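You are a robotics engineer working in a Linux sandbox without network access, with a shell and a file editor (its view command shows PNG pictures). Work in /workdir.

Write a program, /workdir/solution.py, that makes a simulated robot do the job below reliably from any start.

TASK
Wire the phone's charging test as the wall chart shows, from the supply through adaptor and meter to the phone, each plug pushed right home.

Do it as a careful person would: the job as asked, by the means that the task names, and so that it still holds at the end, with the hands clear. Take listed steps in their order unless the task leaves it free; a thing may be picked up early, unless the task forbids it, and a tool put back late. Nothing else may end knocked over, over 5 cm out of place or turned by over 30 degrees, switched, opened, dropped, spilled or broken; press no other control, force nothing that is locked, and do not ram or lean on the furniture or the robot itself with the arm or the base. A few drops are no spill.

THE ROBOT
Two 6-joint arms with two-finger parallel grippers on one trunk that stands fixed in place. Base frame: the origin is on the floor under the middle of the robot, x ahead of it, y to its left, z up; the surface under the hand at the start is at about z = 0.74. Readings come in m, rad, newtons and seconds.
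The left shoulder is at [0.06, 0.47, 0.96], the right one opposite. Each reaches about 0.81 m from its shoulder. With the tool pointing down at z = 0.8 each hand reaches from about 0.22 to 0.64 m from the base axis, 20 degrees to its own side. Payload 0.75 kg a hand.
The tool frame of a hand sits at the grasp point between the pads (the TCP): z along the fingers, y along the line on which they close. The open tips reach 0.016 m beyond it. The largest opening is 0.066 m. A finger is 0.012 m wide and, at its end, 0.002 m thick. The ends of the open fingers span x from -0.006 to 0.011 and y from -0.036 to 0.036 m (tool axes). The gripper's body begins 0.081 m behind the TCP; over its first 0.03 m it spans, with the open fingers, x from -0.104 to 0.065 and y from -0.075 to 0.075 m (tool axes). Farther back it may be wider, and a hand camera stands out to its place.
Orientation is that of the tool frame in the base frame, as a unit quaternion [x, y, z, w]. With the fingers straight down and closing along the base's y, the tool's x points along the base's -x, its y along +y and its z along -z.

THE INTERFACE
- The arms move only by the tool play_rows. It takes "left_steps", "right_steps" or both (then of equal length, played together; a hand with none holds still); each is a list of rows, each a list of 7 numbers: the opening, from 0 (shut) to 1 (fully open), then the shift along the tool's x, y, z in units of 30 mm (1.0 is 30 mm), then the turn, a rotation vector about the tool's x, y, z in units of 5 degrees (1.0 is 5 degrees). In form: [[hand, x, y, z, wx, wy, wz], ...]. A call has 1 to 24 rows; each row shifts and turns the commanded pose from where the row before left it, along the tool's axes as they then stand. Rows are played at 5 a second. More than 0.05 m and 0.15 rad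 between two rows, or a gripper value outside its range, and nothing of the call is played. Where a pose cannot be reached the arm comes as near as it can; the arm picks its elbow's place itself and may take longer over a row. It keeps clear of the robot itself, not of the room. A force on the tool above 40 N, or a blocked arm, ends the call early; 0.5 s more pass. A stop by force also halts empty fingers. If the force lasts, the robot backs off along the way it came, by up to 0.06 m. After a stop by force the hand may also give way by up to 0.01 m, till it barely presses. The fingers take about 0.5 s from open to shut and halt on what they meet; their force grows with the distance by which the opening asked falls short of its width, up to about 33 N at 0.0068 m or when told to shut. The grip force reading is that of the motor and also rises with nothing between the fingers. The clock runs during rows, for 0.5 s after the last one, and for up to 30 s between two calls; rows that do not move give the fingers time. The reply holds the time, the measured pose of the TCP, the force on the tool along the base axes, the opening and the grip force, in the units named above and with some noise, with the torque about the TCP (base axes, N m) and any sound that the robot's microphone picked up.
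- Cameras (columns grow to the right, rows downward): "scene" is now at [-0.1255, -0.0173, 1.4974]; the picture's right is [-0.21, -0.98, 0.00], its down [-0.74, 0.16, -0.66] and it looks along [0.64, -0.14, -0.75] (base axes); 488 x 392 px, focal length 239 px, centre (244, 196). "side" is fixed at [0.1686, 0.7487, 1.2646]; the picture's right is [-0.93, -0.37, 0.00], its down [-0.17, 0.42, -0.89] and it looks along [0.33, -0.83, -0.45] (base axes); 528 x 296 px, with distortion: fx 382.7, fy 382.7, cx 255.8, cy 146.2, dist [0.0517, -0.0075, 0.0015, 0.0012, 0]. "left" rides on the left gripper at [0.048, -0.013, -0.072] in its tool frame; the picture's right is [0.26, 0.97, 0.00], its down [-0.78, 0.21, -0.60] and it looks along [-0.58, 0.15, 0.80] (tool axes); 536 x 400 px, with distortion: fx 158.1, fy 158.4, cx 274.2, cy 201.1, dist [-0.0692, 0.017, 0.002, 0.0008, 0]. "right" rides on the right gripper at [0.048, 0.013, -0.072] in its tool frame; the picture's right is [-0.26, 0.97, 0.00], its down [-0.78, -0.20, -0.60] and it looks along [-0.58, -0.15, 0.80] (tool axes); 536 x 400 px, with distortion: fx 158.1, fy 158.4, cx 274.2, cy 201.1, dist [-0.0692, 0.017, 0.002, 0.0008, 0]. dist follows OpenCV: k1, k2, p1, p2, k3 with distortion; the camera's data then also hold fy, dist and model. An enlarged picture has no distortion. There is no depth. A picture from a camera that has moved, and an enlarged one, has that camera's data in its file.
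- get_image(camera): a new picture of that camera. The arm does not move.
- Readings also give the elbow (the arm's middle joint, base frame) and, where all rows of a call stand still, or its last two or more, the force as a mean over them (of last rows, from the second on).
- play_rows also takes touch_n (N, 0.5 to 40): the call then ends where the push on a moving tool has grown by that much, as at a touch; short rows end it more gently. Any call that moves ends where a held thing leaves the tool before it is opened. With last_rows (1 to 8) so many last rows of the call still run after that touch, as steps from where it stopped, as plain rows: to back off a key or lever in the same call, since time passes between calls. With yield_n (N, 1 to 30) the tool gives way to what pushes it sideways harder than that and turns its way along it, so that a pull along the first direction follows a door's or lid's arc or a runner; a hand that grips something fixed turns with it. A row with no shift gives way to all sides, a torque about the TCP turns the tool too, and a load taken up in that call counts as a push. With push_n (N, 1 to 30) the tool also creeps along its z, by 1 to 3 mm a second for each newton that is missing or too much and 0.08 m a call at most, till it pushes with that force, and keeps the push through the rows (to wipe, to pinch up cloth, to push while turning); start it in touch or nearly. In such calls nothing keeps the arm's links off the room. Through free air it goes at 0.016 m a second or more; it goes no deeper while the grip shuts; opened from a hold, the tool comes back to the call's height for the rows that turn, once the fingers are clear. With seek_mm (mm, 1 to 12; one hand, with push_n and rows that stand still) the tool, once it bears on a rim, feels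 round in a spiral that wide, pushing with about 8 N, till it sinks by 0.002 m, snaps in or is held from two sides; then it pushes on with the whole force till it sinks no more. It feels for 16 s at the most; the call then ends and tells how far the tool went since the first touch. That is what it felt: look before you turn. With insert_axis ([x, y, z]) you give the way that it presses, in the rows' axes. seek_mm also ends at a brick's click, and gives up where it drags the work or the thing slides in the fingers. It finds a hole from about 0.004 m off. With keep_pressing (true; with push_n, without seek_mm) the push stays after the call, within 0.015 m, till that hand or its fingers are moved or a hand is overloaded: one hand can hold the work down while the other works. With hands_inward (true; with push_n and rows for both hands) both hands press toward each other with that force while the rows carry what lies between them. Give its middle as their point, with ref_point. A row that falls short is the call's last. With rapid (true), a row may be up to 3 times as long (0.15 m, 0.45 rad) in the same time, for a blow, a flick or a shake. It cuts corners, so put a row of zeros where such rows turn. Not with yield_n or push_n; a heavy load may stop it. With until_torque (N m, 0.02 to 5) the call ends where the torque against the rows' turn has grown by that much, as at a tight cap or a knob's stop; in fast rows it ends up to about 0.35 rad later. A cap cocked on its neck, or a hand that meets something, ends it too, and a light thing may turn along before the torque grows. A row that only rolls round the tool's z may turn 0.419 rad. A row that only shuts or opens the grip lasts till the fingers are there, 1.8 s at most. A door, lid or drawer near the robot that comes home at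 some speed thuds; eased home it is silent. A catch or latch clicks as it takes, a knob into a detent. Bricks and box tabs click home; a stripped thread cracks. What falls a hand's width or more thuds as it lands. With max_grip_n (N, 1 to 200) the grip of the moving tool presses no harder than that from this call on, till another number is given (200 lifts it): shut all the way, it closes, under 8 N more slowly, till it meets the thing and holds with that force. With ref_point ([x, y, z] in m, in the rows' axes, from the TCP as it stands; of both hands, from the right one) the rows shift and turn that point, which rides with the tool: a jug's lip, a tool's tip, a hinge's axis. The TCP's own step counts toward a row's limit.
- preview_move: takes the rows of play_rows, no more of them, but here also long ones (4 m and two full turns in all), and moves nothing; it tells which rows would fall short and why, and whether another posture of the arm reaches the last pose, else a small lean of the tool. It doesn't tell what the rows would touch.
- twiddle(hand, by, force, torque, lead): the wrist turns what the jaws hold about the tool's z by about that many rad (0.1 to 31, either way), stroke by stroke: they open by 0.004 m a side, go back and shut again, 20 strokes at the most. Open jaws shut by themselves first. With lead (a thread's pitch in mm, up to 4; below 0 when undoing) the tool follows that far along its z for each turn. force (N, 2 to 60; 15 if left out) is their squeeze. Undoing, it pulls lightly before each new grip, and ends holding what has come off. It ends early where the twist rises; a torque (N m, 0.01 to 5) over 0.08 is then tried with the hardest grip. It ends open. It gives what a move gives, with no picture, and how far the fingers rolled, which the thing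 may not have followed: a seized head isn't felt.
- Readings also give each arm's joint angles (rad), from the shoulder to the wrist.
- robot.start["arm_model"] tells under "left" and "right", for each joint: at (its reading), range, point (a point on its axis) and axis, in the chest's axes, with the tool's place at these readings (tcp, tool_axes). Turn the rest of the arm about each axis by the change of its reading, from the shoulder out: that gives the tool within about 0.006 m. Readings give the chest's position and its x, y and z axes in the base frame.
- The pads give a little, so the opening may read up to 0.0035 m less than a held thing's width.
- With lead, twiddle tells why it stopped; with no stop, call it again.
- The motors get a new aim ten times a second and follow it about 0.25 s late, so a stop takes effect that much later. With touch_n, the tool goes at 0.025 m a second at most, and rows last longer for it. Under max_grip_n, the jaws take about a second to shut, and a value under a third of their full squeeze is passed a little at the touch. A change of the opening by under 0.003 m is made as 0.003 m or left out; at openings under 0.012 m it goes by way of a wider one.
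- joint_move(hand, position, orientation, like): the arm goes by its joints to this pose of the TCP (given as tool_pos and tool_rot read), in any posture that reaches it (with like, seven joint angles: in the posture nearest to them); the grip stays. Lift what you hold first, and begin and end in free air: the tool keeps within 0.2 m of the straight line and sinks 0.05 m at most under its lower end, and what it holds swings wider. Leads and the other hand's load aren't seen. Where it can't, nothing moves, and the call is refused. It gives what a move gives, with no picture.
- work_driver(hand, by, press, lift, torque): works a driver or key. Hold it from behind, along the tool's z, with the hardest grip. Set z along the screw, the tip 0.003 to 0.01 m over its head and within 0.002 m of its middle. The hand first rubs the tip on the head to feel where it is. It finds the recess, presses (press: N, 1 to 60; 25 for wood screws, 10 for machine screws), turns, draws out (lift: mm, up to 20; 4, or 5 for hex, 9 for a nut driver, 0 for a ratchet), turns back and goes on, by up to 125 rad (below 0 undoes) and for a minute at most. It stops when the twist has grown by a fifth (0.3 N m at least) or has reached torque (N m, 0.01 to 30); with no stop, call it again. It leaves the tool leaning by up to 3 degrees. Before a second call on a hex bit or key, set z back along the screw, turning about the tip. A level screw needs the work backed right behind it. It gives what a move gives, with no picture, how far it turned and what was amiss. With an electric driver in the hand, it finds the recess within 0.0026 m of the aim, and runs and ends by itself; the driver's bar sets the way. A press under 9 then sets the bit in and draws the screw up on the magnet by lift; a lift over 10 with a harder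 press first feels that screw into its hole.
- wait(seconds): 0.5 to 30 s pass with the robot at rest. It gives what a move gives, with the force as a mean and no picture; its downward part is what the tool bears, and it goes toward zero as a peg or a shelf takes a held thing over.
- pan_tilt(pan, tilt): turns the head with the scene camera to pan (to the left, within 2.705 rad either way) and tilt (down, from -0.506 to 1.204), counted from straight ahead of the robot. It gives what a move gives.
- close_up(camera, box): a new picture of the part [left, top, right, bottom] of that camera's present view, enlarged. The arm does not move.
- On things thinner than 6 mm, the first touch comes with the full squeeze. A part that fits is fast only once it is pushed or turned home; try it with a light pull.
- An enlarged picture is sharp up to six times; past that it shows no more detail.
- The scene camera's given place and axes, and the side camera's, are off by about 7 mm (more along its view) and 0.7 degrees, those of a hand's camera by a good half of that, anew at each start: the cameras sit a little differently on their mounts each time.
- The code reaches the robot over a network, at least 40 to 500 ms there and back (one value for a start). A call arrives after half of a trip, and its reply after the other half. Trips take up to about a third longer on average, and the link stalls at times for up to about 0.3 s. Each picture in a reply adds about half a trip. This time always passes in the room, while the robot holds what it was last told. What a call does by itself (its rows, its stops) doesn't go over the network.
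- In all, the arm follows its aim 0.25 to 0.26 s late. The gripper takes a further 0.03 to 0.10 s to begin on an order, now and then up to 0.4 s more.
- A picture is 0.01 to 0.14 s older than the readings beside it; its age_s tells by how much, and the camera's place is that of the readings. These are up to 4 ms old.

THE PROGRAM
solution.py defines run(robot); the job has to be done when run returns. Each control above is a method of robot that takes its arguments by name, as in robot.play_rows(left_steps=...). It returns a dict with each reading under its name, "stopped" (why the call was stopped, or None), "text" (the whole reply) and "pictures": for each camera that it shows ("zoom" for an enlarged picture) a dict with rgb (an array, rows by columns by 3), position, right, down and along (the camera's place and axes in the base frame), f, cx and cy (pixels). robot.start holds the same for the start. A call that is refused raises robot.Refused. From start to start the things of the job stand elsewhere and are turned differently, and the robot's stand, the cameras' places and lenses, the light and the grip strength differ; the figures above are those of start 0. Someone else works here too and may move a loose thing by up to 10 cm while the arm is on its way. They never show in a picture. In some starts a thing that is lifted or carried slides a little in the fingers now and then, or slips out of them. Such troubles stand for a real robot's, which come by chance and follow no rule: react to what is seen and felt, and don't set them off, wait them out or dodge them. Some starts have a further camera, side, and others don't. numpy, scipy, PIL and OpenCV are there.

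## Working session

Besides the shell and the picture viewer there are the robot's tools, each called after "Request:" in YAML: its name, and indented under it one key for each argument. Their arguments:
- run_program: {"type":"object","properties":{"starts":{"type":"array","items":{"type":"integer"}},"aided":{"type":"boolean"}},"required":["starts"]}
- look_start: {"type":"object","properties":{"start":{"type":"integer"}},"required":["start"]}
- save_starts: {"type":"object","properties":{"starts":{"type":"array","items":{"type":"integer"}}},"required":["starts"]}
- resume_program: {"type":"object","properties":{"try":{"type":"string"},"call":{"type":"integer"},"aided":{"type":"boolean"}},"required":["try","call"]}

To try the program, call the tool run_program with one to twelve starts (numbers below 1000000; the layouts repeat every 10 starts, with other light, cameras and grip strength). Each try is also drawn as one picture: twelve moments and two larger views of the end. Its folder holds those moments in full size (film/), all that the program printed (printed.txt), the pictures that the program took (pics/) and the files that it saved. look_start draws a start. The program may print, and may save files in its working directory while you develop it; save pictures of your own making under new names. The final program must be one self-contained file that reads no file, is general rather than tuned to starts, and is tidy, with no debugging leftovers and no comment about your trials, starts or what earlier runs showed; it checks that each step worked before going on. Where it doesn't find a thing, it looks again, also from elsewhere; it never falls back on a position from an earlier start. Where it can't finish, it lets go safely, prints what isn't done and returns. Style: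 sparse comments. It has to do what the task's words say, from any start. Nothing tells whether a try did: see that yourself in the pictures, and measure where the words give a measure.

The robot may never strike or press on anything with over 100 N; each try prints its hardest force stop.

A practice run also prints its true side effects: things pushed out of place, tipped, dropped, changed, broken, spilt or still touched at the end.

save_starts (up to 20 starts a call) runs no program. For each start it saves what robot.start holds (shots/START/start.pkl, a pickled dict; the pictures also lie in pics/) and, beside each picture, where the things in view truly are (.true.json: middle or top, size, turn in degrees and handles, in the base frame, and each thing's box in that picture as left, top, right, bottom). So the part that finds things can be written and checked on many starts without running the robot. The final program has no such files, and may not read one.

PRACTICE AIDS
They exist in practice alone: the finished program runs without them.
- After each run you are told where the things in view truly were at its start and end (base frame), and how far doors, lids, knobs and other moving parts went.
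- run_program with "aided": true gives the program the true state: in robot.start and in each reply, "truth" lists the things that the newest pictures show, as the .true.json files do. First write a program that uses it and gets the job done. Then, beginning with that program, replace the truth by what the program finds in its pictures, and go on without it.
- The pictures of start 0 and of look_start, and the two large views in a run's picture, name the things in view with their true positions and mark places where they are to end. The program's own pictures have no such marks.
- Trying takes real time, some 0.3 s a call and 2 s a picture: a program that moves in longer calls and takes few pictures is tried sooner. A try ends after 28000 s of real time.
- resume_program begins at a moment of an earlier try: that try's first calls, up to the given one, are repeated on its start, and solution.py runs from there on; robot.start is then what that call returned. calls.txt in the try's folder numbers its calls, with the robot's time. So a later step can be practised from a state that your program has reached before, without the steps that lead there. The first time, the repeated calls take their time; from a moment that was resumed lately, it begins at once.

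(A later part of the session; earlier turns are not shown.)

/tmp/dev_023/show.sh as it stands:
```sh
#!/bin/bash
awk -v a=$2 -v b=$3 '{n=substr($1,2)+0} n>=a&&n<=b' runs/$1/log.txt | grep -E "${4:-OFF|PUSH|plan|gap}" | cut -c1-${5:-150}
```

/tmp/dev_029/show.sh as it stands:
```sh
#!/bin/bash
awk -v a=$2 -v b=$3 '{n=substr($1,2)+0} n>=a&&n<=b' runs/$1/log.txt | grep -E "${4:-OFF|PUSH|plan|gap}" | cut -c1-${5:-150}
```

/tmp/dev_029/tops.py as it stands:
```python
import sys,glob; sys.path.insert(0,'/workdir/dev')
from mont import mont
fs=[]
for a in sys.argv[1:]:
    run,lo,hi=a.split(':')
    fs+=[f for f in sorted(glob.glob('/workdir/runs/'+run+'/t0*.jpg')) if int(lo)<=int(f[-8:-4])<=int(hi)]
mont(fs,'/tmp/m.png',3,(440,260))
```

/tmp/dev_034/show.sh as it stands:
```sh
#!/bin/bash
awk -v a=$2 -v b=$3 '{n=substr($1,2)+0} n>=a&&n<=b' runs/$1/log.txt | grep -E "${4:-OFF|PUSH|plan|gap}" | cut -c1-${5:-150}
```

```bash
cd /workdir && cat dev/p7_job.py
```

```text
# ---------------------------------------------------------------- the job

WIRING = [("black", TEST, "supply", "-"), ("black", TEST, "adaptor", "-"),
          ("red", TEST, "supply", "+"), ("red", TEST, "adaptor", "+"),
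          ("white", WIDE, "adaptor", "OUT"), ("white", NARROW, "meter", "IN"),
          ("green", WIDE, "meter", "OUT"), ("green", NARROW, "phone", "IN")]
ROUNDS = (10, 18)
DECK_FRONT, DECK_TOP = 0.18, 0.83
HAND = np.array([(x, y, z) for x in np.linspace(-0.104, 0.065, 12) for y in np.linspace(-0.075, 0.075, 9)
                 for z in (-0.081, -0.111)] + [(0.05, y, z) for y in (-0.04, 0.04) for z in (-0.06, -0.15, -0.2)])
Plan = namedtuple("Plan", "cost hand lying hold first target last")


class Step:
    """One plug and the socket that it belongs in."""

    def __init__(self, colour, plug, device, label):
        self.colour, self.plug, self.device, self.label = colour, plug, device, label
        self.mouth, self.tries = pose(device.sockets[label]), 0
        self.short, self.presses, self.pushed, self.done = None, 0, False, False
        self.crossed_by = None

    @property
    def socket(self):
        return self.device.pose @ self.mouth

    @property
    def seat(self):
        return self.socket @ pose(-self.short * X)

    def __str__(self):
        return "%s %s into %s %s" % (self.colour, self.plug, self.device.name, self.label)


class Job:
    def __init__(self, robot):
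        self.robot = robot
        self.hands = [Hand(robot, "left"), Hand(robot, "right")]
        self.scene = Camera(robot, "scene")
        self.devices = {device.name: device for device in make_devices()}
        self.steps = [Step(colour, plug, self.devices[name], label) for colour, plug, name, label in WIRING]
        self.table, self.tried = None, []

    # ---- getting ready

    def get_ready(self):
        for pan, tilt in ((0.0, 0.8), (0.12, 0.9), (-0.12, 0.7), (0.0, 0.95)):
            try:
                for hand in self.hands:
                    hand.jump(hand.rest)
                self.survey(pan, tilt)
                for hand in self.hands:
                    hand.calibrate()
                return True
            except Setback as setback:
                note("SETBACK", setback)  #dbg
                print(setback)
        return False

    def survey(self, pan, tilt):
        """Finds the devices with the head camera, and levels that camera by the adaptor."""
        self.robot.pan_tilt(pan=pan, tilt=tilt)
        wide = View(self.robot.get_image(camera="scene")["pictures"]["scene"])
        self.scene.mount = wide.pose
        grid = plane(np.arange(0.3, 0.8, 0.004), np.arange(-0.6, 0.6, 0.004), TABLE + 0.05)
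        blue = cv2.blur(sample(paint_share(wide, "blue"), wide.pixels(carry(inv(wide.pose), grid))), (38, 30))
        row = pose(grid[blue >= 0.97 * blue.max()].mean(0) - (0.035, 0, 0.05))
        doubt = spread((20, 12, 0), (0, 0, 4))
        for name, aside in (("adaptor", 0), ("meter", -0.194), ("supply", 0.19), ("phone", -0.358)):
            device, guess = self.devices[name], row @ pose(aside * Y)
            view = self.scene.zoom(carry(guess, (0.04, 0, 0.05)), 0.19)
            loose = np.hstack([doubt, spread((4, 4, 6), 0.5, inv(guess) @ view.pose) * (name == "adaptor")])
            fit = find_device(view, device, guess, loose, 8, (10, 8, 6, 4, 3, 2, 1.5))
            sketch(name, view, fit, (view.pose @ fit.pose)[:3, 3], guess[:3, 3])  #dbg
            if fit.support()[0] < 0.35:
                raise Setback("the %s is not found" % name)
            device.pose = levelled(view.pose @ fit.pose, TABLE)
            if name == "adaptor":
                self.scene.mount = device.pose @ inv(fit.pose)
                row, doubt = device.pose, spread((6, 8, 1), (0.2, 0.2, 1))

    # ---- finding plugs

    def obstacles(self):
        """Frame and corners of the deck, the devices and the plugs that are in."""
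        return ([(np.eye(4), (0.05, -0.7, 0.7), (DECK_FRONT, 0.7, DECK_TOP))]
                + [(device.pose, device.low, device.high) for device in self.devices.values()]
                + [(step.socket, (-0.035, -0.006, -0.003), (0, 0.006, 0.003)) for step in self.steps if step.done])

    def overview(self, views, y, reach):
        for view, (frame, low, high) in product(views, self.obstacles()):
            view.hide(carry(inv(view.pose) @ frame, list(product(*zip(low, high)))), 0.005)
        return Overview(views, (0.39, y, TABLE + 4 * MM), (0.2, reach))

    def lead(self, colour):
        return [step for step in self.steps if step.colour == colour]

    def lead_middle(self, colour):
        return np.mean([carry(step.socket, -0.085 * X) for step in self.lead(colour)], 0)

    def spot(self, step, table, depth=1):
        """The poses of the loose plugs that suit this step; their height may be off by depth (mm)."""
        lead = self.lead(step.colour)
        loose = [other.plug for other in lead if other.short is None or other is step]
        doubt, plugs = spread((3, 2, depth), (3, 3, 8), GRIP_POINT), []
        for middle in table.matches(lead[-1].plug, step.colour)[:4]:
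            view = table.view_at(middle[:3, 3])
            fits = {kind: find_lying(view, step.colour, kind, middle, doubt) for kind in set(loose)}
            fit, supports = fits[step.plug], [fit.support()[0] for fit in fits.values()]
            sketch("spot", view, fit, table.scores[:4], max(supports), (view.pose @ fit.pose)[:3, 3], heading(view.pose @ fit.pose) / DEG)  #dbg
            if max(supports) > 0.66 and all(apart(middle, other) > 0.015 for other, _, _ in plugs):
                place = levelled(view.pose @ fit.pose, TABLE + step.plug.height / 2)
                plugs.append((middle, fit.support()[0] - np.mean(supports), place))
            if len(plugs) == len(loose):
                break
        least = max(suits for _, suits, _ in plugs) if len(plugs) == len(loose) else 0
        return [place for _, suits, place in plugs if suits >= least]

    def look_over(self, step, *asides):
        y = self.lead_middle(step.colour)[1]
        views = [self.scene.zoom(np.array([0.385, y + aside, TABLE]), 0.21) for aside in asides]
        self.table = self.overview(views, y, max(asides) + 0.2)

    def find(self, step):
        """Looks in the head's overview, then farther to the sides, then with a hand from above."""
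        found = self.spot(step, self.table)
        picture(self, step, found)  #dbg
        if not found:
            self.look_over(step, -0.38, -0.12, 0.12, 0.38)
            found = self.spot(step, self.table)
        if found:
            return found
        y = self.lead_middle(step.colour)[1] + (0, 0.1, -0.1)[step.tries % 3]
        hand = self.hands[int(y < 0)]
        try:
            hand.stand_over(0.36, y, -15 * DEG)
            view = hand.camera.hide_fingers(hand.camera.zoom(np.array([0.36, y, TABLE]), 0.9))
            return self.spot(step, self.overview([view], y, 0.25), 6)
        finally:
            hand.jump(hand.rest)

    def hindrance(self, step, place):
        """The colour of another lead that lies where the fingers would close on this plug, or None."""
        area, colour = max((self.table.beside(step.plug, place, other), other) for other in LEADS - {step.colour})
        note("beside", colour, area)  #dbg
        return colour if area > 30 else None

    def cord_pieces(self, colour, near):
        """Pieces of a lead's cord that lie in the open, those nearest to a point first."""
        pieces = [either_way(levelled(middle, TABLE + CORD.height / 2), CORD)[0] for middle in self.table.matches(CORD, colour)
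                  if all(apart(middle, step.socket) > 0.1 for step in self.lead(colour) if step.done)]
        return sorted(pieces, key=lambda piece: np.linalg.norm(carry(piece, -CORD.length / 2 * X) - near))

    def free_places(self, step, place):
        """Bare places (cost, pose) for the plug that lies at place, the best first: near to it, not beyond
        another lead's cord, and such that it can be put in from there."""
        table, (face, abreast, _) = self.table, step.socket[:3, 3]
        spots, start = table.places[::7, ::7].reshape(-1, 3), carry(place, -0.02 * X)
        x, y, _ = spots.T
        far = np.linalg.norm((spots - place[:3, 3])[:, :2], axis=1)
        too_far = not self.way_in(step, [(0, pose(place[:3, 3]))], [0])
        astray = np.maximum([0.34 - x, x + 0.07 - face, np.abs(y - abreast) - 0.06], 0).T @ (100, 100, 3 + 20 * too_far)
        clutter = table.read(table.clutter(step.colour, place), spots - 0.012 * X)
        costs = 60 * clutter + 2 * table.crossing(step.colour, 0.8 * start + 0.2 * spots, spots) + 12 * far + 5 * (far < 0.025) + astray
        frees = []
        for k in np.argsort(costs):
            free = pose((x[k], y[k], TABLE + step.plug.height / 2), step.socket[:3, :3])
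            if len(frees) < 6 and all(apart(free, other) > 0.025 for _, other in frees):
                frees.append((costs[k] - costs.min() + 3 * (not self.way_in(step, [(0, free)], [0])), free))
        return sorted(frees, key=lambda free: free[0])

    def check(self, step):
        """Measures how far the step's plug is short of home. One that seems a hair short is to be pressed once more."""
        view = self.scene.zoom(carry(step.socket, 0.01 * Z), 0.16)
        step.device.plugs[step.label] = step.plug
        device = find_device(view, step.device, step.device.pose, spread(1.5, 0.2, step.mouth), 2)
        socket = device.pose @ step.mouth
        doubt = spread((1.5, 0.4, 0.3), (4 if step.plug is TEST else 1, 0.7, 0.7))
        fit = max((Fit([view], Seated(step.plug), socket @ pose(x * X), doubt, (4, 3, 2, 1.5))
                   for x in np.arange(1, -14, -2) * MM), key=lambda fit: fit.merit)
        middle = view.pixels(carry(fit.pose, np.outer(np.linspace(-0.9, -0.1, 9) * step.plug.length, X)))
        painted = sample(paint_share(view, step.colour), middle).mean()
        sketch("seated", view, fit, painted, (inv(socket) @ fit.pose)[:3, 3] / MM, device.support())  #dbg
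        if fit.support()[0] + painted > 1.25:
            step.short = -(inv(socket) @ fit.pose)[0, 3]
            step.done = step.pushed and step.short < (1.8 if step.presses else 1.1) * MM and fit.support()[0] > 0.62
        else:
            step.short, step.presses, step.pushed, step.done = None, 0, False, False
            del step.device.plugs[step.label]

    # ---- planning

    def clearance(self, tool, gap=0.03):
        points, gaps = carry(tool, np.vstack([HAND] + Fingers(gap).bodies)), []
        for frame, low, high in self.obstacles():
            local = carry(inv(frame), points)
            gaps.append(np.maximum(low - local, local - high).max(1).min())
        return min(gaps)

    @staticmethod
    def strain(arm, q):
        """Grows near the trunk, the stretched arm, the straight wrist and the joints' limits."""
        margin = np.minimum(q - arm.limits[:, 0], arm.limits[:, 1] - q)[[1, 3, 4, 5]]
        excess = np.r_[q[0] - 1.2, 1.1 - q[2], 0.4 - abs(q[4]), 0.6 - margin]
        return np.maximum(excess, 0) ** 2 @ (100, 4, 20, 5, 5, 5, 5)

    def onward(self, hand, first, tool):
        """Cost and posture for each way of going on from posture first to this pose of the tool."""
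        ways = []
        for last in hand.postures(hand.reading(tool)):
            a, b, c = (hand.forward(q)[0] for q in (first, (first + last) / 2, last))
            detour = np.linalg.norm([rotvec(inv(a) @ b), rotvec(inv(b) @ c), rotvec(inv(a) @ c)], axis=1) @ (1, 1, -1)
            if first[4] * last[4] > 0 and abs(last[4]) > 0.12 and detour < 0.8:
                ways.append((self.strain(hand, last) + 0.15 * abs(first[3] - last[3]) + 0.03 * abs(last[3]), last))
        return ways

    def best_plan(self, plug, moves, holds, margin=0.0):
        """The best way of making one of the moves (cost, from, to) and going on by a margin, or None."""
        options = [(hold.cost + cost + apart(lying, target), hold, lying, target) for hold in holds for cost, lying, target in moves]
        best = None
        for cost, hold, lying, target in sorted(options, key=lambda option: option[0]):
            if best and best.cost < cost:
                break
            grasp, end = lying @ inv(hold.taken), target @ inv(hold.held)
            if self.clearance(grasp, hold.opening(plug)) < 5 * MM or self.clearance(end, 0.02) < 3 * MM:
                continue
            for hand in self.hands:
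                for first in hand.postures(hand.reading(grasp)):
                    for more, last in self.onward(hand, first, target @ pose(margin * X) @ inv(hold.held)):
                        total = cost + 0.5 * self.strain(hand, first) + more
                        if abs(first[4]) > 0.12 and (not best or total < best.cost):
                            best = Plan(total, hand, lying, hold, first, target, last)
        return best

    def way_in(self, step, places, twists=(0, 15, -15, 30, -30)):
        """The best plan for taking the plug from one of the places (cost, pose) into its socket, or None."""
        best = (40, 35, 45)[(step.tries - 1) % 3]
        holds = [Hold(abs(pitch - best) / 40, pitch, twist) for twist in twists for pitch in range(25, 55, 5)]
        return self.best_plan(step.plug, [(cost, place, step.socket) for cost, place in places], holds, 0.012)

    def room_behind(self, plan):
        """How far the plug can be drawn backward from where it lies."""
        for back in (0.035, 0.025, 0.015):
            tool = plan.lying @ pose(-back * X) @ inv(plan.hold.held)
            if self.clearance(tool) > 0.015 and plan.hand.solve(plan.hand.reading(tool), plan.first) is not None:
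                return back
        return 0.0

    def wariness(self, place):
        """A cost for taking hold where that has been tried before."""
        return sum(apart(place, other) < 0.015 for other in self.tried)

    def shunned(self, colour, place):
        """The colours of the leads that are not to get between the fingers, unless all else has failed at this place."""
        return sorted(LEADS - {colour}) if self.wariness(place) < 4 else []

    def has_slack(self, colour, piece, target):
        """Whether a piece of cord can go to target without pulling at the lead's plugs that are in."""
        ends = [step.socket @ pose(-0.035 * X) for step in self.lead(colour) if step.done]
        return sum(apart(target, end) for end in ends) < max(0.23, sum(apart(piece, end) for end in ends))

    # ---- making a plug ready to be taken

    def shift(self, colour, thing, moves):
        """Takes a plug or a piece of cord any way that is possible and lays it elsewhere. False if there is no way."""
        if thing is CORD:
            holds = [Hold(abs(pitch) / 80, pitch, 0, flip) for pitch in (0, 20, -20, 35) for flip in (0, 180)]
            moves = [move for move in moves if self.has_slack(colour, *move[1:])]
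        else:
            holds = [Hold(abs(pitch - 25) / 80, pitch, twist, flip) for pitch in (50, 40, 25, 10, -5, -20)
                     for twist in (0, 25, -25, 45, -45) for flip in (0, 180)]
        plan = self.best_plan(thing, [(cost + self.wariness(lying), lying, target) for cost, lying, target in moves], holds)
        if not plan:
            return False
        hand, off_place = plan.hand, plan.hand.off_place
        self.tried.append(plan.lying)
        note("plan", plan.hand.side, "shift-%s-%s" % (colour, str(thing)[:4]), plan.cost, plan.hold.held[:3, 0], plan.hold.twist / DEG, plan.first, plan.last, plan.lying[:3, 3], heading(plan.lying) / DEG, plan.target[:3, 3], heading(plan.target) / DEG)  #dbg
        try:
            hand.grasp(colour, thing, plan.lying, plan.hold, plan.first, self.shunned(colour, plan.lying))
            hand.lift(0 if thing is CORD else self.room_behind(plan))
            hand.lay(plan.target @ inv(hand.meant), plan.last)
            return True
        except Crossed:
            if thing is not CORD:
                raise
        finally:
            hand.off_place = off_place
            hand.let_go()
        return self.shift(colour, thing, [move for move in moves if apart(move[1], plan.lying) > 0.02])

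    def clear_away(self, colour, place):
        """Lifts another lead's cord off the plug that lies at place."""
        grip, moves = (place @ GRIP_POINT), []
        for piece, aside in product(self.cord_pieces(colour, grip[:3, 3])[:6], (0.045, -0.045)):
            distance = apart(piece @ GRIP_POINT, grip)
            if distance < 0.075:
                moves.append((20 * distance + (aside * (inv(piece) @ grip)[1, 3] > 0), piece, piece @ pose(aside * Y)))
        return self.shift(colour, CORD, moves)

    def tow(self, step, place):
        """Takes the plug that lies at place by its cord to a free place. Held from afar, it neither turns nor goes sideways well."""
        cord, moves = self.table.trace(place @ pose(-(step.plug.length + 0.008) * X), step.colour, 26), []
        pieces = [piece for piece in self.cord_pieces(step.colour, cord[2])
                  if np.linalg.norm(cord - (piece @ GRIP_POINT)[:3, 3], axis=1).min() < 5 * MM]
        for piece, (cost, free), share in product(pieces[:14:2], self.free_places(step, place), (1, 0.5, 0)):
            turn, way = heading(inv(place) @ free), (free - place)[:3, 3]
            target = free @ GRIP_POINT @ pose(axes=rot((share - 1) * turn * Z)) @ inv(place @ GRIP_POINT) @ piece
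            grip, end = (piece @ GRIP_POINT)[:3, 3], (target @ GRIP_POINT)[:3, 3]
            length = np.linalg.norm(grip - place[:3, 3])
            sideways = np.linalg.norm(way) - max(way @ (grip - place[:3, 3]) / length, 0)
            lag = np.clip(length / 0.04 - 1.4, 0, 1) * (40 * sideways + 2 * share * abs(turn))
            turning = 0.3 * share * abs(turn) + max((1 - share) * abs(turn) - 0.7, 0)
            moves.append((cost + 8 * length + lag + turning + 2 * self.table.crossing(step.colour, grip, end), piece, target))
        return self.shift(step.colour, CORD, moves)

    def lay_out(self, step, found):
        """Lays an awkwardly lying plug straight."""
        moves = [(cost, place, free) for place in found for cost, free in self.free_places(step, place)]
        if not (self.shift(step.colour, step.plug, moves) or any(self.tow(step, place) for place in found)):
            self.gather(step, found[0])

    def free_up(self, step, place):
        """After every other miss at this place: takes the plug away by its cord, or takes away the cord that hinders."""
        misses = self.wariness(place)
        if misses % 2 == 0:
            return False
        self.tried.append(place)
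        colour, step.crossed_by = step.crossed_by or self.hindrance(step, place), None
        if not colour:
            return misses > 1 and self.tow(step, place)
        ways = [partial(self.tow, step, place), partial(self.clear_away, colour, place)]
        return any(way() for way in ways[::1 if misses % 4 == 1 else -1])

    def gather(self, step, place=None):
        """Draws a cord into the open: the part by its plug or, where that is not in sight, the outlying part."""
        middle = self.lead_middle(step.colour) - 0.055 * X
        pieces = self.cord_pieces(step.colour, middle)[::-1] if place is None else self.cord_pieces(step.colour, place[:3, 3])
        moves = [(0.15 * rank, piece, shifted(piece, np.clip(middle - piece[:3, 3], -0.08, 0.08) * (1, 1, 0)))
                 for rank, piece in enumerate(pieces[:12])]
        if not self.shift(step.colour, CORD, moves):
            raise Setback("the plug is not found" if place is None else "there is no way to take the plug")

    # ---- plugging in

    def put_back(self, hand, step, origin):
        """Lays a plug that has not gone in down on the mat."""
        hand.go(hand.pose @ hand.held @ pose(-(step.plug.pin + 0.01) * X) @ inv(hand.held), pace=0.004)
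        for _, place in self.free_places(step, origin):
            tool = place @ inv(hand.meant)
            for _, posture in self.onward(hand, hand.q, tool):
                if self.clearance(tool) > 5 * MM:
                    return hand.lay(tool, posture)
        x, _, z = carry(hand.truly, PAD)
        hand.lay(shifted(hand.truly, (min(step.socket[0, 3] - 0.08 - x, 0), 0, TABLE + 6 * MM - z)), hand.q)

    def insert(self, step, plan, seated):
        hand = plan.hand
        note("plan", hand.side, "%.0f/%.0f" % (np.arcsin(plan.hold.held[2, 0]) / DEG, plan.hold.twist / DEG), plan.cost, plan.first, plan.last)  #dbg

        def check_room():
            if self.clearance(step.socket @ inv(hand.held), hand.gap) < 0 or hand.held[2, 0] < np.sin(10 * DEG):
                raise Setback("the plug has shifted too far in the fingers")

        try:
            self.tried.append(plan.lying)
            shunned = [] if seated else self.shunned(step.colour, plan.lying)
            hand.grasp(step.colour, step.plug, plan.lying, plan.hold, plan.first, shunned)
            self.tried.pop()
            if seated:
                step.pushed = hand.press_in(step)
            else:
                hand.lift(self.room_behind(plan))
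                hand.bring(step, plan.last, check_room)
                step.pushed = hand.plug_in(check_room)
        except Setback:
            if hand.holding:
                self.put_back(hand, step, plan.lying)
            raise
        finally:
            hand.let_go()

    def connect(self, step):
        """Puts the step's plug in, or does something that brings this nearer."""
        self.look_over(step, -0.14, 0.14)
        if step.short is not None and self.wariness(step.seat) < 3:
            step.presses += 1
            plan = self.way_in(step, [(0, step.seat)], [0])
            if not plan:
                self.tried.append(step.seat)
                raise Setback("there is no way to press the plug")
            return self.insert(step, plan, True)
        found = self.find(step)
        if not found:
            return self.gather(step)
        if any(self.free_up(step, place) for place in found):
            return
        leftmost = max(place[1, 3] for place in found)
        plan = self.way_in(step, [(6 * (leftmost - place[1, 3]) + self.wariness(place) + bool(self.hindrance(step, place)), place)
                                  for place in found])
        return self.insert(step, plan, False) if plan else self.lay_out(step, found)

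    def next_step(self, tries):
        """The first step that is open. At the end, and after a plug has popped, all plugs are looked over first."""
        if self.robot.popped or all(step.done or step.tries >= tries for step in self.steps):
            note("===== check")  #dbg
            self.robot.popped = False
            for step in self.steps:
                if step.done:
                    self.check(step)
        return next((step for step in self.steps if not step.done and step.tries < tries), None)

    def wire(self):
        for tries in ROUNDS:
            for step in iter(partial(self.next_step, tries), None):
                step.tries += 1
                note("=====", step.colour, step.plug.kind, step.device.name, step.label)  #dbg
                try:
                    self.connect(step)
                except Setback as setback:
                    note("SETBACK", setback)  #dbg
                    print("%s: %s" % (step, setback))
                    step.crossed_by = setback.colour if isinstance(setback, Crossed) else None
                self.check(step)
            if all(step.done for step in self.steps):
                break


def run(robot):
    robot = watch(robot)  #dbg
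    job = Job(Link(robot))
    if job.get_ready():
        job.wire()
    left = [str(step) for step in job.steps if not step.done]
    print("Not done: " + "; ".join(left) if left else "All eight plugs are home.")
```

```bash
cd /workdir && cat dev/p6_hand.py
```

```text
# ---------------------------------------------------------------- a hand with its camera

PAD = MM * np.array([3.7, 0, 15.5])
SPOTS = plane(*[np.arange(-10, 11) * 0.2 * MM] * 2, 0)[..., :2].reshape(-1, 2)
SLIPS = ((0, 0, 0), (0, 20, 0), (0, -20, 0), (25, 0, 0), (-25, 0, 0))


class Hold:
    """A way of taking a plug. The fingers lean by pitch; where they come twisted against the plug, they turn it
    straight as they close. `taken` and `held` are its poses in the tool's frame before and after that."""

    def __init__(self, cost, pitch, twist=0, flip=0):
        self.cost, self.twist = cost + (twist / 45) ** 2 + abs(twist) / 200, twist * DEG
        self.taken, self.held = (inv(GRIP_POINT @ pose(-axes @ PAD, axes))
                                 for axes in (tool_axes(pitch * DEG, yaw * DEG) for yaw in (flip + twist, flip)))

    def opening(self, plug):
        return plug.width / np.cos(self.twist) + 0.016 + 0.016 * abs(np.tan(self.twist))


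class Hand(Arm):
    """Poses here are as the joints read them, which is up to some centimetres and degrees off the truth.
    So every aim is taken from the hand's own camera."""

    def __init__(self, robot, side):
        super().__init__(robot, side)
        self.camera = Camera(robot, side, self)
        self.off_place, self.off_axes = np.zeros(3), np.eye(3)
        self.colour = self.plug = self.step = self.place = None
        self.meant = self.seen = self.held = None

    def reading(self, tool):
        """What the joints are expected to read when the tool truly has this pose."""
        return pose(tool[:3, 3] + self.off_place, self.off_axes @ tool[:3, :3])

    @property
    def truly(self):
        return pose(self.pose[:3, 3] - self.off_place, self.off_axes.T @ self.pose[:3, :3])

    @property
    def holding(self):
        return self.held is not None and self.gap > self.plug.height - 3 * MM

    def stand_over(self, x, y, pitch=0.0):
        self.jump(self.posture_for(pose((x, y, 0.94), tool_axes(pitch)), (0.8, 0.4, 1.4, 0, 1.3, 0.8)))

    def calibrate(self):
        """Finds how the camera sits on the hand from where it sees the finger tips."""
        camera, fits = self.camera, []
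        for x, y in ((0.33, 0.16), (0.30, 0.13), (0.34, 0.10), (0.30, 0.20)):
            self.stand_over(x, self.sign * y)
            self.grip(0.04)
            view = camera.zoom(carry(self.pose, PAD), 0.45)
            fits += [search([view], Fingers(self.gap), inv(camera.mount @ pose(z * MM * Z)), spread(4, 0.4, camera.mount), 4, COARSE)
                     for z in (0, -8, 8)]
            fit = max(fits, key=lambda fit: fit.merit)
            sketch("fingers", view, fit, fit.state)  #dbg
            if fit.support()[0] > 0.74:
                break
        self.jump(self.rest)
        if fit.support()[0] < 0.5:
            raise Setback("the %s camera does not see its fingers" % self.side)
        camera.mount = inv(fit.pose)

    # ---- picking up and putting down

    def sight(self, view, guess, depth):
        """The fit of a loose plug whose distance from the camera may be off by depth."""
        along_view = np.r_[depth * unit(carry(inv(guess), view.pose[:3, 3])), 0, 0, 0]
        doubt = np.c_[spread(3, (*self.plug.tilt_doubt, 8), GRIP_POINT), along_view]
        return find_plug(view, self.colour, self.plug, inv(view.pose) @ guess, doubt, ROLLS)

    def to_grasp(self, view, fit, expected):
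        """The pose by which to take a sighted plug, and the roll from there that is left to the fingers."""
        sketch("sight", view, fit, ((view.pose @ fit.pose)[:3, 3] - expected[:3, 3]) / MM, rotvec(inv(expected) @ view.pose @ fit.pose) / DEG, fit.size / MM)  #dbg
        if fit.support()[0] < self.plug.least_support:
            raise Setback("the %s is not where it was" % self.plug)
        seen = view.pose @ fit.pose
        if seen[:3, 0] @ expected[:3, 0] < np.cos(35 * DEG) or abs(seen[2, 3] - expected[2, 3]) > 0.035:
            raise Setback("the %s has moved" % self.plug)
        _, aside, up = seen[:3, :3].T @ self.off_axes[:, 2]
        roll, most = np.arctan2(aside, up), self.plug.most_roll
        rest = roll - np.clip(roll, -most, most)
        return seen @ rolled(-rest), rest

    def check_clear(self, view, lying, colours):
        """Makes sure that the fingers, coming down on what lies there, enclose nothing of these colours."""
        tips = list(product((-3 * MM, 11 * MM), (-self.gap / 2 - MM, self.gap / 2 + MM), (8 * MM, 17 * MM)))
        corners = carry(inv(view.pose) @ shifted(self.pose, -0.016 * Z), tips)
        zone = view.covered_by(corners) > view.covered_by(carry(inv(view.pose) @ lying, self.plug.body.corners))
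        for colour in colours:
            painted = cv2.erode(np.uint8(paint_share(view, colour) > 0.7), np.ones((5, 5), np.uint8))
            note("clear", colour, painted[zone].sum() * (corners[:, 2].mean() / view.f[0] / MM) ** 2)  #dbg
            if painted[zone].sum() * (corners[:, 2].mean() / view.f[0] / MM) ** 2 > 3:
                raise Crossed(colour)

    def grasp(self, colour, plug, place, hold, posture, shunned):
        """Takes the plug, or the piece of cord, that the head camera has seen at place, and no cord of a shunned colour."""
        if self.pose[2, 3] < TABLE + 0.25:
            raise Setback("the %s hand is caught" % self.side)
        camera, taken = self.camera, hold.taken
        self.colour, self.plug, self.opening = colour, plug, hold.opening(plug)
        lying = self.reading(place @ inv(taken)) @ taken
        hover = self.posture_for(shifted(lying @ pose(-0.012 * rot(hold.twist * Z)[:, 0]) @ inv(taken), 0.06 * Z), posture)
        self.set_wrist(hover)
        self.follow(self.sweep(hover, self.forward(hover)[0][:3, 3] + (-0.04, 0, 0.14)), 0.035)

        view = camera.hide_fingers(camera.zoom(lying[:3, 3], 0.6))
        guesses = [guess for middle in Overview([view], lying[:3, 3], (0.08, 0.08)).matches(plug, colour)
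                   for guess in either_way(middle, plug) if guess[:3, 0] @ lying[:3, 0] > 0.8 and apart(guess, lying) < plug.stray]
        fits = [self.sight(view, guess, 10 * MM) for guess in sorted(guesses, key=partial(apart, lying))[:2]]
        if all(fit.support()[0] < plug.least_support + 0.15 for fit in fits):
            fits.append(self.sight(view, lying, 10 * MM))
        lying, roll = self.to_grasp(view, max(fits, key=lambda fit: fit.merit), lying)
        self.go(lying @ pose((-0.004, 0, 0.032)) @ inv(taken))
        for _ in range(4):
            self.arrive(lying @ pose(0.015 * Z) @ inv(taken), -Z, 0.015)
            view = camera.hide_fingers(camera.zoom(carry(lying, -0.015 * X), 0.42))
            lying, roll = self.to_grasp(view, self.sight(view, lying @ rolled(roll), 4 * MM), lying)
            off = step_of(inv(lying) @ self.pose @ taken)
            note("PREGRASP", off[:3] / MM, off[3:] / DEG)  #dbg
            if np.abs(off[:2]).max() < 3 * MM and np.abs(off[3:]).max() < 5 * DEG:
                break
        self.check_clear(view, lying, shunned)
        self.settle(*(lying @ pose((height - plug.height / 2) * Z) @ inv(taken) for height in plug.grip_heights))
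        self.grip(0)
        note("gap", self.gap / MM, self.force)  #dbg
        if not plug.height - 2.8 * MM < self.gap < plug.width + 1.6 * MM:
            raise Setback("the fingers have not closed on the %s" % plug)
        # A plug that is caught on edge is laid down aslant, so that it falls flat.
        self.seen = self.held = hold.held
        self.meant = hold.held @ rolled(np.copysign(35 * DEG, roll) * (self.gap < plug.width - 3 * MM))
        self.off_place = self.pose[:3, 3] - (place @ inv(taken))[:3, 3]

    def lift(self, back=0.0):
        """Draws the plug back, so that it does not scoop up a cord that passes over its front, and raises it."""
        low = shifted(self.pose, back * (0.25 * Z - (self.pose @ self.held)[:3, 0]))
        self.follow(self.sweep(self.solve(shifted(low, (-0.005, 0, 0.025)), self.q, strict=False), low[:3, 3]), 0.01)

    def lay(self, tool, posture):
        """Sets down what is held, with the tool truly at this pose."""
        goal = self.reading(tool)
        self.follow(self.sweep(self.posture_for(shifted(goal, 0.03 * Z), posture)), 0.015)
        self.settle(*(shifted(goal, height * MM * Z) for height in (10, 5, 1)))

    def let_go(self):
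        """Opens, draws back along the fingers and leaves the scene. A cord that catches on the hand
        is shed by backing away low."""
        self.held = None
        for reach in (0, 0.32, 0.29):
            try:
                self.grip(max(self.opening, self.gap + 0.012))
                x, _, z = self.pose[:3, 3]
                ways = [self.pose @ pose((-0.005, 0, -0.03))] if z < TABLE + 0.12 else []
                if reach:
                    ways = [shifted(self.pose, (np.clip(reach - x, -back, 0), 0, TABLE + 0.05 - z)) for back in (0.03, 0.15)]
                for goal in ways:
                    self.follow([self.solve(goal, self.q, strict=False)], 0.015)
                above = np.minimum(self.pose[:3, 3] + (-0.04, 0, 0.13), (1, 1, 1.1))
                return self.follow(self.sweep(np.r_[self.rest[:3], self.q[3:]], above), 0.035)
            except Setback as setback:
                print(setback)

    def see_held(self, view=None):
        """Finds how the plug lies in the fingers; it may have slid or turned."""
        plug, mount, fresh = self.plug, self.camera.mount, view is None
        view = view or self.camera.zoom(carry(self.pose, PAD), 0.45)
        if not self.holding:
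            raise Setback("the plug has slipped out")
        if self.gap < plug.width - 3 * MM:
            raise Setback("the plug is not held by its sides")
        fingers = [Solid(body) for body in Fingers(self.gap).bodies[:2]]
        plug.screen = lambda points: np.any([body.hides(carry(mount, points), mount[:3, 3]) for body in fingers], 0)
        grip, fits = self.seen @ GRIP_POINT, []
        start = inv(mount) @ pose(grip[:3, 3] * (1, 0, 1), rot(grip[1, 0] * np.cross(Y, grip[:3, 0])) @ grip[:3, :3]) @ inv(GRIP_POINT)
        if not fresh:
            doubt = spread((0.7, 0.25, 0.4), (0.5, 2, 0.45), GRIP_POINT)
            fits = [Fit([view], plug, start, doubt, reaches) for reaches in ((2, 1.5, 1.2), (6, 4, 2, 1.2))]
        if all(fit.support()[0] < 0.74 for fit in fits):
            fits.append(search([view], plug, start, spread((3, 0.25, 2), (1.5, 7, 0.45), GRIP_POINT), 5, COARSE))
        fit = max(fits, key=lambda fit: fit.score)
        if fit.support()[0] < 0.74:
            other = find_plug(view, self.colour, plug, start, spread((5, 0.4, 3), (6, 9, 0.6), GRIP_POINT), SLIPS)
            fit = other if other.merit > fit.merit + 4 else fit
        plug.screen = None
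        change = step_of(inv(self.seen) @ mount @ fit.pose)  #dbg
        sketch("held", view, fit, change[:3] / MM, change[3:] / DEG)  #dbg
        if fit.support()[0] < 0.6:
            raise Setback("the plug does not lie well in the fingers")
        self.seen = self.held = mount @ fit.pose
        if plug is TEST:
            self.held = self.seen @ rolled(np.arctan2(self.seen[1, 2], self.seen[1, 1]))

    # ---- plugging in

    @property
    def socket(self):
        return self.place @ self.step.mouth

    def tool_for(self, depth, aside=(0, 0), socket=None):
        """The tool's pose with the pin's tip so deep in the socket."""
        socket = self.socket if socket is None else socket
        return socket @ pose((depth - self.plug.pin, *aside)) @ inv(self.held)

    def look(self, mm=1.2, deg=0.3):
        """Finds plug and device in one picture. Gives the shift and turn of the pin's tip from the socket's mouth."""
        camera, plug, device, far = self.camera, self.plug, self.step.device, mm > 4
        view = camera.zoom(carry(self.socket, 0.01 * Z), 0.75) if far else camera.zoom(carry(self.pose, PAD + 0.01 * X), 0.55)
        self.see_held(view)
        camera.hide_fingers(view)
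        for part in (plug.body, plug.sleeve, plug.cord, plug.metal):
            view.hide(carry(inv(camera.mount) @ self.seen, part.corners), 0.004)
        fit = find_device(view, device, self.place, spread(mm, deg, self.step.mouth), 8 if far else 3, COARSE if far else COARSE[1:])
        if fit.support()[0] < 0.6:
            other = find_device(view, device, self.place, spread(mm + 6, deg + 1.2, self.step.mouth), 8, COARSE)
            note("WIDER", fit.support(), fit.merit, other.support(), other.merit)  #dbg
            fit = other if other.merit > fit.merit + 6 else fit
        change = step_of(inv(self.socket) @ view.pose @ fit.pose @ self.step.mouth)  #dbg
        sketch("device", view, fit, change[:3] / MM, change[3:] / DEG, fit.support(self.step.label))  #dbg
        if fit.support()[0] < 0.36:
            raise Setback("the %s is not seen from the hand" % device.name)
        self.place = view.pose @ fit.pose
        off = step_of(inv(self.socket) @ self.pose @ self.held @ pose(plug.pin * X))
        keep(self, view)  #dbg
        note("OFF", off[:3] / MM, off[3:] / DEG, self.force)  #dbg
        return off

    def bring(self, step, posture, check_room):
        """Carries the plug to a place before the socket."""
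        self.see_held()
        self.step = step
        truly = self.place = step.device.pose
        tool = self.tool_for(-0.04, (0, 0.07))
        self.place = self.reading(tool) @ inv(tool) @ truly
        self.follow(self.sweep(self.posture_for(self.reading(tool), posture), self.pose[:3, 3] + (-0.008, 0, 0.045)), 0.02)
        self.look(12, 3)
        check_room()
        self.go(self.tool_for(-0.035))
        self.arrive(self.tool_for(-0.018), self.socket[:3, 0])
        self.look(4, 1.5)
        tool = truly @ inv(self.place) @ self.pose
        self.off_place, self.off_axes = self.pose[:3, 3] - tool[:3, 3], self.pose[:3, :3] @ tool[:3, :3].T

    def tap(self, socket, depth, newtons):
        """Draws back, then goes straight to this depth and presses."""
        goal = self.tool_for(depth, socket=socket)
        start, end = self.posture_for(self.tool_for(min(depth, 0) - 6 * MM, socket=socket)), self.posture_for(goal)
        way = np.sign(end - start)
        back, ahead = self.sag - way * self.FRICTION, self.sag + way * self.FRICTION
        run_up = way * np.maximum(0.4 * np.abs(end - start), self.FRICTION)
        aims = [(self.aim + start + back) / 2, start + back, start - run_up + back, start - run_up + back,
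                start - run_up / 2 + ahead, start + ahead]
        aims += [start + (end - start) * share + ahead for share in (0.25, 0.5, 0.7, 0.85, 0.95, 1)]
        if newtons:
            aims += [self.pressing(goal, newtons * share * socket[:3, 0], self.held[:3, 3], way) for share in (0.3, 0.7, 1)]
        if not self.play(aims, None if newtons else end):
            raise self.stop

    def uncock(self, off):
        """Levels a plug that sits aslant in the socket; it pivots between the pads."""
        self.held = pose(PAD, rot(-off[4] * self.held[:3, 1])) @ pose(-PAD) @ self.held
        note("UNCOCK", off[4] / DEG)  #dbg
        self.go(self.tool_for(off[0]), pace=0.004)

    def push_home(self, off):
        """Pushes along the pin, harder step by step, until the plug snaps in or is seen to be right in.
        Gives the length of pin that has entered."""
        axis, pin = self.socket[:3, 0], self.plug.pin
        way = np.sign(np.linalg.solve(self.forward(self.q)[1], np.r_[axis, 0, 0, 0]))

        def press(depth, newtons):
            note("PUSH", newtons)  #dbg
            return self.ease_to(self.pressing(self.tool_for(depth), newtons * axis, self.held[:3, 3], way))

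        self.robot.snapped, deepest = False, 0
        for newtons, least in zip(range(8, 30, 3), (0.6, 1, 1, 1, 2.5, 2.5, 2.5, 2.5)):
            if abs(off[4]) > 4.5 * DEG and 1.5 * MM < off[0] < pin - 2 * MM:
                self.uncock(off)
            through = press(min(off[0] + 3 * MM, pin + MM), newtons)
            off = self.look()
            depth = off[0] * (np.abs(off[1:3]).max() < (1.8 if off[0] < 3.5 * MM else 3.5) * MM)
            deepest = max(deepest, depth)
            if off[0] > pin - 3 * MM if self.robot.snapped else depth > pin - 1.2 * MM and newtons > 15:
                press(pin + 1.5 * MM, 13)
                self.relax(way)
                return pin
            if depth < least * MM or not through or np.linalg.norm(self.force) > 33:
                break
        self.relax()
        return pin if self.robot.snapped else min(deepest, 0.9 * pin)

    def plug_in(self, check_room):
        """The pin's tip sticks where it lands and the joints scatter by more than the socket's play,
        so the plug is tapped against the socket until it enters. The aim averages the misses
        and shuns the spots where the pin has met the face. Tells whether the plug has gone home."""
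        aimed, touching, play = self.socket, False, self.plug.play
        hole = np.exp(-0.5 * np.sum(((SPOTS - 0.2 * MM) / (0.7 * MM)) ** 2, 1))
        enters = np.exp(-np.sum(((SPOTS[:, None] - SPOTS) / play) ** 4, -1))
        for count in range(1, 15):
            check_room()
            depth, target = 2 * MM if touching else -3.5 * MM, pose((0, *SPOTS[np.argmax(enters @ hole)]))
            commanded = self.tool_for(depth, socket=aimed @ target)
            self.tap(aimed @ target, depth, 5 * touching)
            note("TAP", touching, target[1:3, 3] / MM)  #dbg
            off = self.look(1.2, 0.3 if touching else 0.5)
            miss = step_of(inv(aimed) @ commanded @ inv(self.pose) @ self.socket)
            if touching:
                entered = off[0] > 1.5 * MM and np.abs(off[1:3]).max() < 2.5 * MM
                on_target = np.all(np.abs(off[1:3] - target[1:3, 3]) < 1.5 * play)
                # A plug that binds once it is lodged is left in the socket, to be pressed with a fresh grip.
                depth = self.push_home(off) if entered or on_target else 0
                if depth > self.plug.lodges:
                    return depth == self.plug.pin
                sight = unit(carry(inv(self.socket), self.camera.pose[:3, 3]))
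                landed = off[:3] - sight * np.clip(off[0] - 0.3 * MM, -MM, 2.5 * MM) / sight[0]
                hole = hole * (1 - 0.7 * enters[np.linalg.norm(SPOTS - landed[1:], axis=1).argmin()] * (landed[0] > -0.5 * MM))
                miss[:3] = max(-landed[0], 0) - 0.1 * MM, *(miss[1:3] + off[1:3] - landed[1:])
            aimed = aimed @ nudge(miss * max(1 / count, 0.4))
            touching = touching or (count > 1 and np.abs(off[1:3]).max() < 2.5 * MM)
        raise Setback("the plug does not go in")

    def press_in(self, step):
        """Pushes home a plug that was taken where it sat in its socket."""
        self.see_held()
        plug = self.pose @ self.held
        droop = rotvec(inv(plug) @ self.reading(step.socket))[1]
        socket = plug @ pose(min(step.short, 0.6 * self.plug.pin) * X, rot(np.clip(droop, -12 * DEG, 12 * DEG) * Y))
        self.step, self.place = step, socket @ inv(step.mouth)
        depth = self.push_home(self.look(1.2, 2.5))
        if depth < (self.plug.pin if step.presses > 1 else self.plug.lodges):
            raise Setback("the plug does not go home")
        return depth == self.plug.pin
```

```bash
cd /workdir && cat dev/tops.py | head -40; python3 dev/tops.py runs/038_start83 180 420; dev/show.sh runs/038_start83 180 440 'plan|beside|clear|SETBACK|gap' 200 | head -90
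```

```text
import cv2,numpy as np,glob,sys
run=sys.argv[1]; a,b=(int(x) for x in sys.argv[2:4]); cols=int(sys.argv[4]) if len(sys.argv)>4 else 4
f=[x for x in sorted(glob.glob('runs/%s/t0*.jpg'%run)) if a<=int(x[-8:-4])<=b][:24]
ims=[cv2.imread(x) for x in f]; ims=[cv2.resize(i,(400,236)) for i in ims]
while len(ims)%cols: ims.append(ims[0]*0)
cv2.imwrite('/tmp/m.png',np.vstack([np.hstack(ims[i:i+cols]) for i in range(0,len(ims),cols)]))Traceback (most recent call last):
  File "/workdir/dev/tops.py", line 6, in <module>
    cv2.imwrite('/tmp/m.png',np.vstack([np.hstack(ims[i:i+cols]) for i in range(0,len(ims),cols)]))
                             ~~~~~~~~~^^^^^^^^^^^^^^^^^^^^^^^^^^^^^^^^^^^^^^^^^^^^^^^^^^^^^^^^^^^^
    return _nx.concatenate(arrs, 0, dtype=dtype, casting=casting)
           ~~~~~~~~~~~~~~~^^^^^^^^^^^^^^^^^^^^^^^^^^^^^^^^^^^^^^^
ValueError: need at least one array to concatenate
awk: fatal: cannot open file `runs/runs/038_start83/log.txt' for reading: No such file or directory
```

```bash
cd /workdir && python3 dev/tops.py 038_start83 180 420; dev/show.sh 038_start83 180 440 'plan|beside|clear|SETBACK|gap' 200 | head -90
```

```text
[187] beside red 57.3
[187] plan left 40/15 2.08 [0.93 0.78 1.64 -1.28 0.47 1.95] [0.93 0.98 1.04 -0.79 0.85 1.54]
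[196] clear black 0.689
[196] clear green 0
[196] clear red 39.9
[200] SETBACK the red cord is in the way
[203] plan left shift-white-cord 0.758 [0.94 -0.00 0.34] 0 [0.85 0.70 1.66 -0.33 0.44 -2.31] [0.93 0.73 1.60 -0.36 0.48 -2.21] [0.432 0.084 0.742] -24 [0.411 0.052 0.742] -24
[210] clear black 0
[210] clear green 0
[210] clear red 9.08
[214] plan left shift-white-cord 1.63 [1.00 -0.00 0.00] 0 [0.87 0.69 1.62 0.06 0.77 -2.19] [0.99 0.66 1.68 0.05 0.73 -2.07] [0.361 0.096 0.742] 0 [0.310 0.074 0.742] -5.84e-15
[221] clear black 0
[221] clear green 0
[221] clear red 24.2
[225] plan left shift-white-cord 1.85 [1.00 -0.00 0.00] 0 [0.94 0.63 1.74 0.06 0.71 -2.12] [1.07 0.61 1.78 0.05 0.68 -1.99] [0.321 0.096 0.742] 0 [0.271 0.074 0.742] -5.84e-15
[232] clear black 0
[232] clear green 0
[232] clear red 0
[235] gap 0 [1.10 -2.50 -2.40]
[239] SETBACK the fingers have not closed on the cord
[242] beside red 62.4
[242] plan left 45/0 3.99 [0.88 0.76 1.78 -2.05 0.36 2.48] [0.95 0.98 1.09 -0.94 0.84 1.69]
[251] clear black 0.468
[251] clear green 0
[251] clear red 38.3
[255] SETBACK the red cord is in the way
[258] plan left shift-red-cord 1.34 [-1.00 0.00 0.00] 0 [0.79 0.80 1.38 0.06 0.90 0.66] [0.71 0.74 1.51 0.07 0.84 0.57] [0.412 0.090 0.742] -12 [0.422 0.134 0.742] -12
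[265] clear black 0
[265] clear green 0
[265] clear white 15.2
[269] plan left shift-white-cord 1.76 [0.94 -0.00 0.34] 0 [0.85 0.70 1.66 -0.33 0.44 -2.31] [0.93 0.73 1.60 -0.36 0.48 -2.21] [0.432 0.084 0.742] -24 [0.411 0.052 0.742] -24
[278] clear black 0
[278] clear green 0
[278] clear red 5.17
[282] plan left shift-white-cord 1.86 [-1.00 0.00 0.00] 0 [0.95 0.63 1.74 0.06 0.71 -1.90] [1.08 0.61 1.78 0.04 0.68 -1.77] [0.295 0.093 0.742] -168 [0.245 0.071 0.742] -168
[291] clear black 0
[291] clear green 0
[291] clear red 0
[296] gap 2.5 [-1.40 2.10 -0.10]
[309] beside red 39.6
[309] plan left 35/15 2.16 [0.98 0.69 1.80 -1.28 0.38 1.91] [0.90 0.99 0.98 -0.64 0.88 1.41]
[318] clear black 0
[318] clear green 0
[318] clear red 40.8
[322] SETBACK the red cord is in the way
[325] plan left shift-white-cord 0.98 [0.94 -0.00 0.34] 0 [0.94 0.63 1.82 -0.47 0.38 -2.08] [0.91 0.73 1.60 -0.36 0.48 -2.22] [0.381 0.086 0.742] -24 [0.415 0.055 0.742] -24
[332] clear black 0
[332] clear green 0
[332] clear red 18.9
[336] plan left shift-white-cord 1.54 [-1.00 0.00 0.00] 0 [1.06 0.60 1.80 0.05 0.67 -1.58] [1.13 0.62 1.77 0.04 0.69 -1.50] [0.250 0.078 0.742] -156 [0.226 0.057 0.742] -156
[343] clear black 0
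[343] clear green 0
[343] clear red 0
[348] gap 2.5 [1.00 -2.20 -0.40]
[361] beside red 52.2
[361] plan left 40/0 1.91 [1.10 0.73 1.72 -0.93 0.88 2.30] [0.93 0.98 1.04 -0.79 0.85 1.54]
[370] clear black 0
[370] clear green 0
[370] clear red 30.5
[374] SETBACK the red cord is in the way
[377] plan left shift-white-cord 1.6 [-1.00 0.00 0.00] 0 [0.87 0.64 1.71 0.06 0.72 -1.78] [1.00 0.70 1.59 0.05 0.78 -1.64] [0.328 0.109 0.742] -156 [0.296 0.054 0.742] -156
[386] clear black 0
[386] clear green 0
[386] clear red 0
[391] gap 1.8 [-0.70 0.90 0.40]
[404] beside black 2.16
[404] plan left 40/0 1.09 [1.21 0.81 1.54 -0.84 1.00 2.25] [0.93 0.98 1.04 -0.79 0.85 1.54]
[413] clear black 0
[413] clear green 0
[413] clear red 0
[416] gap 15.8 [1.4 -6.0 0.8]
```

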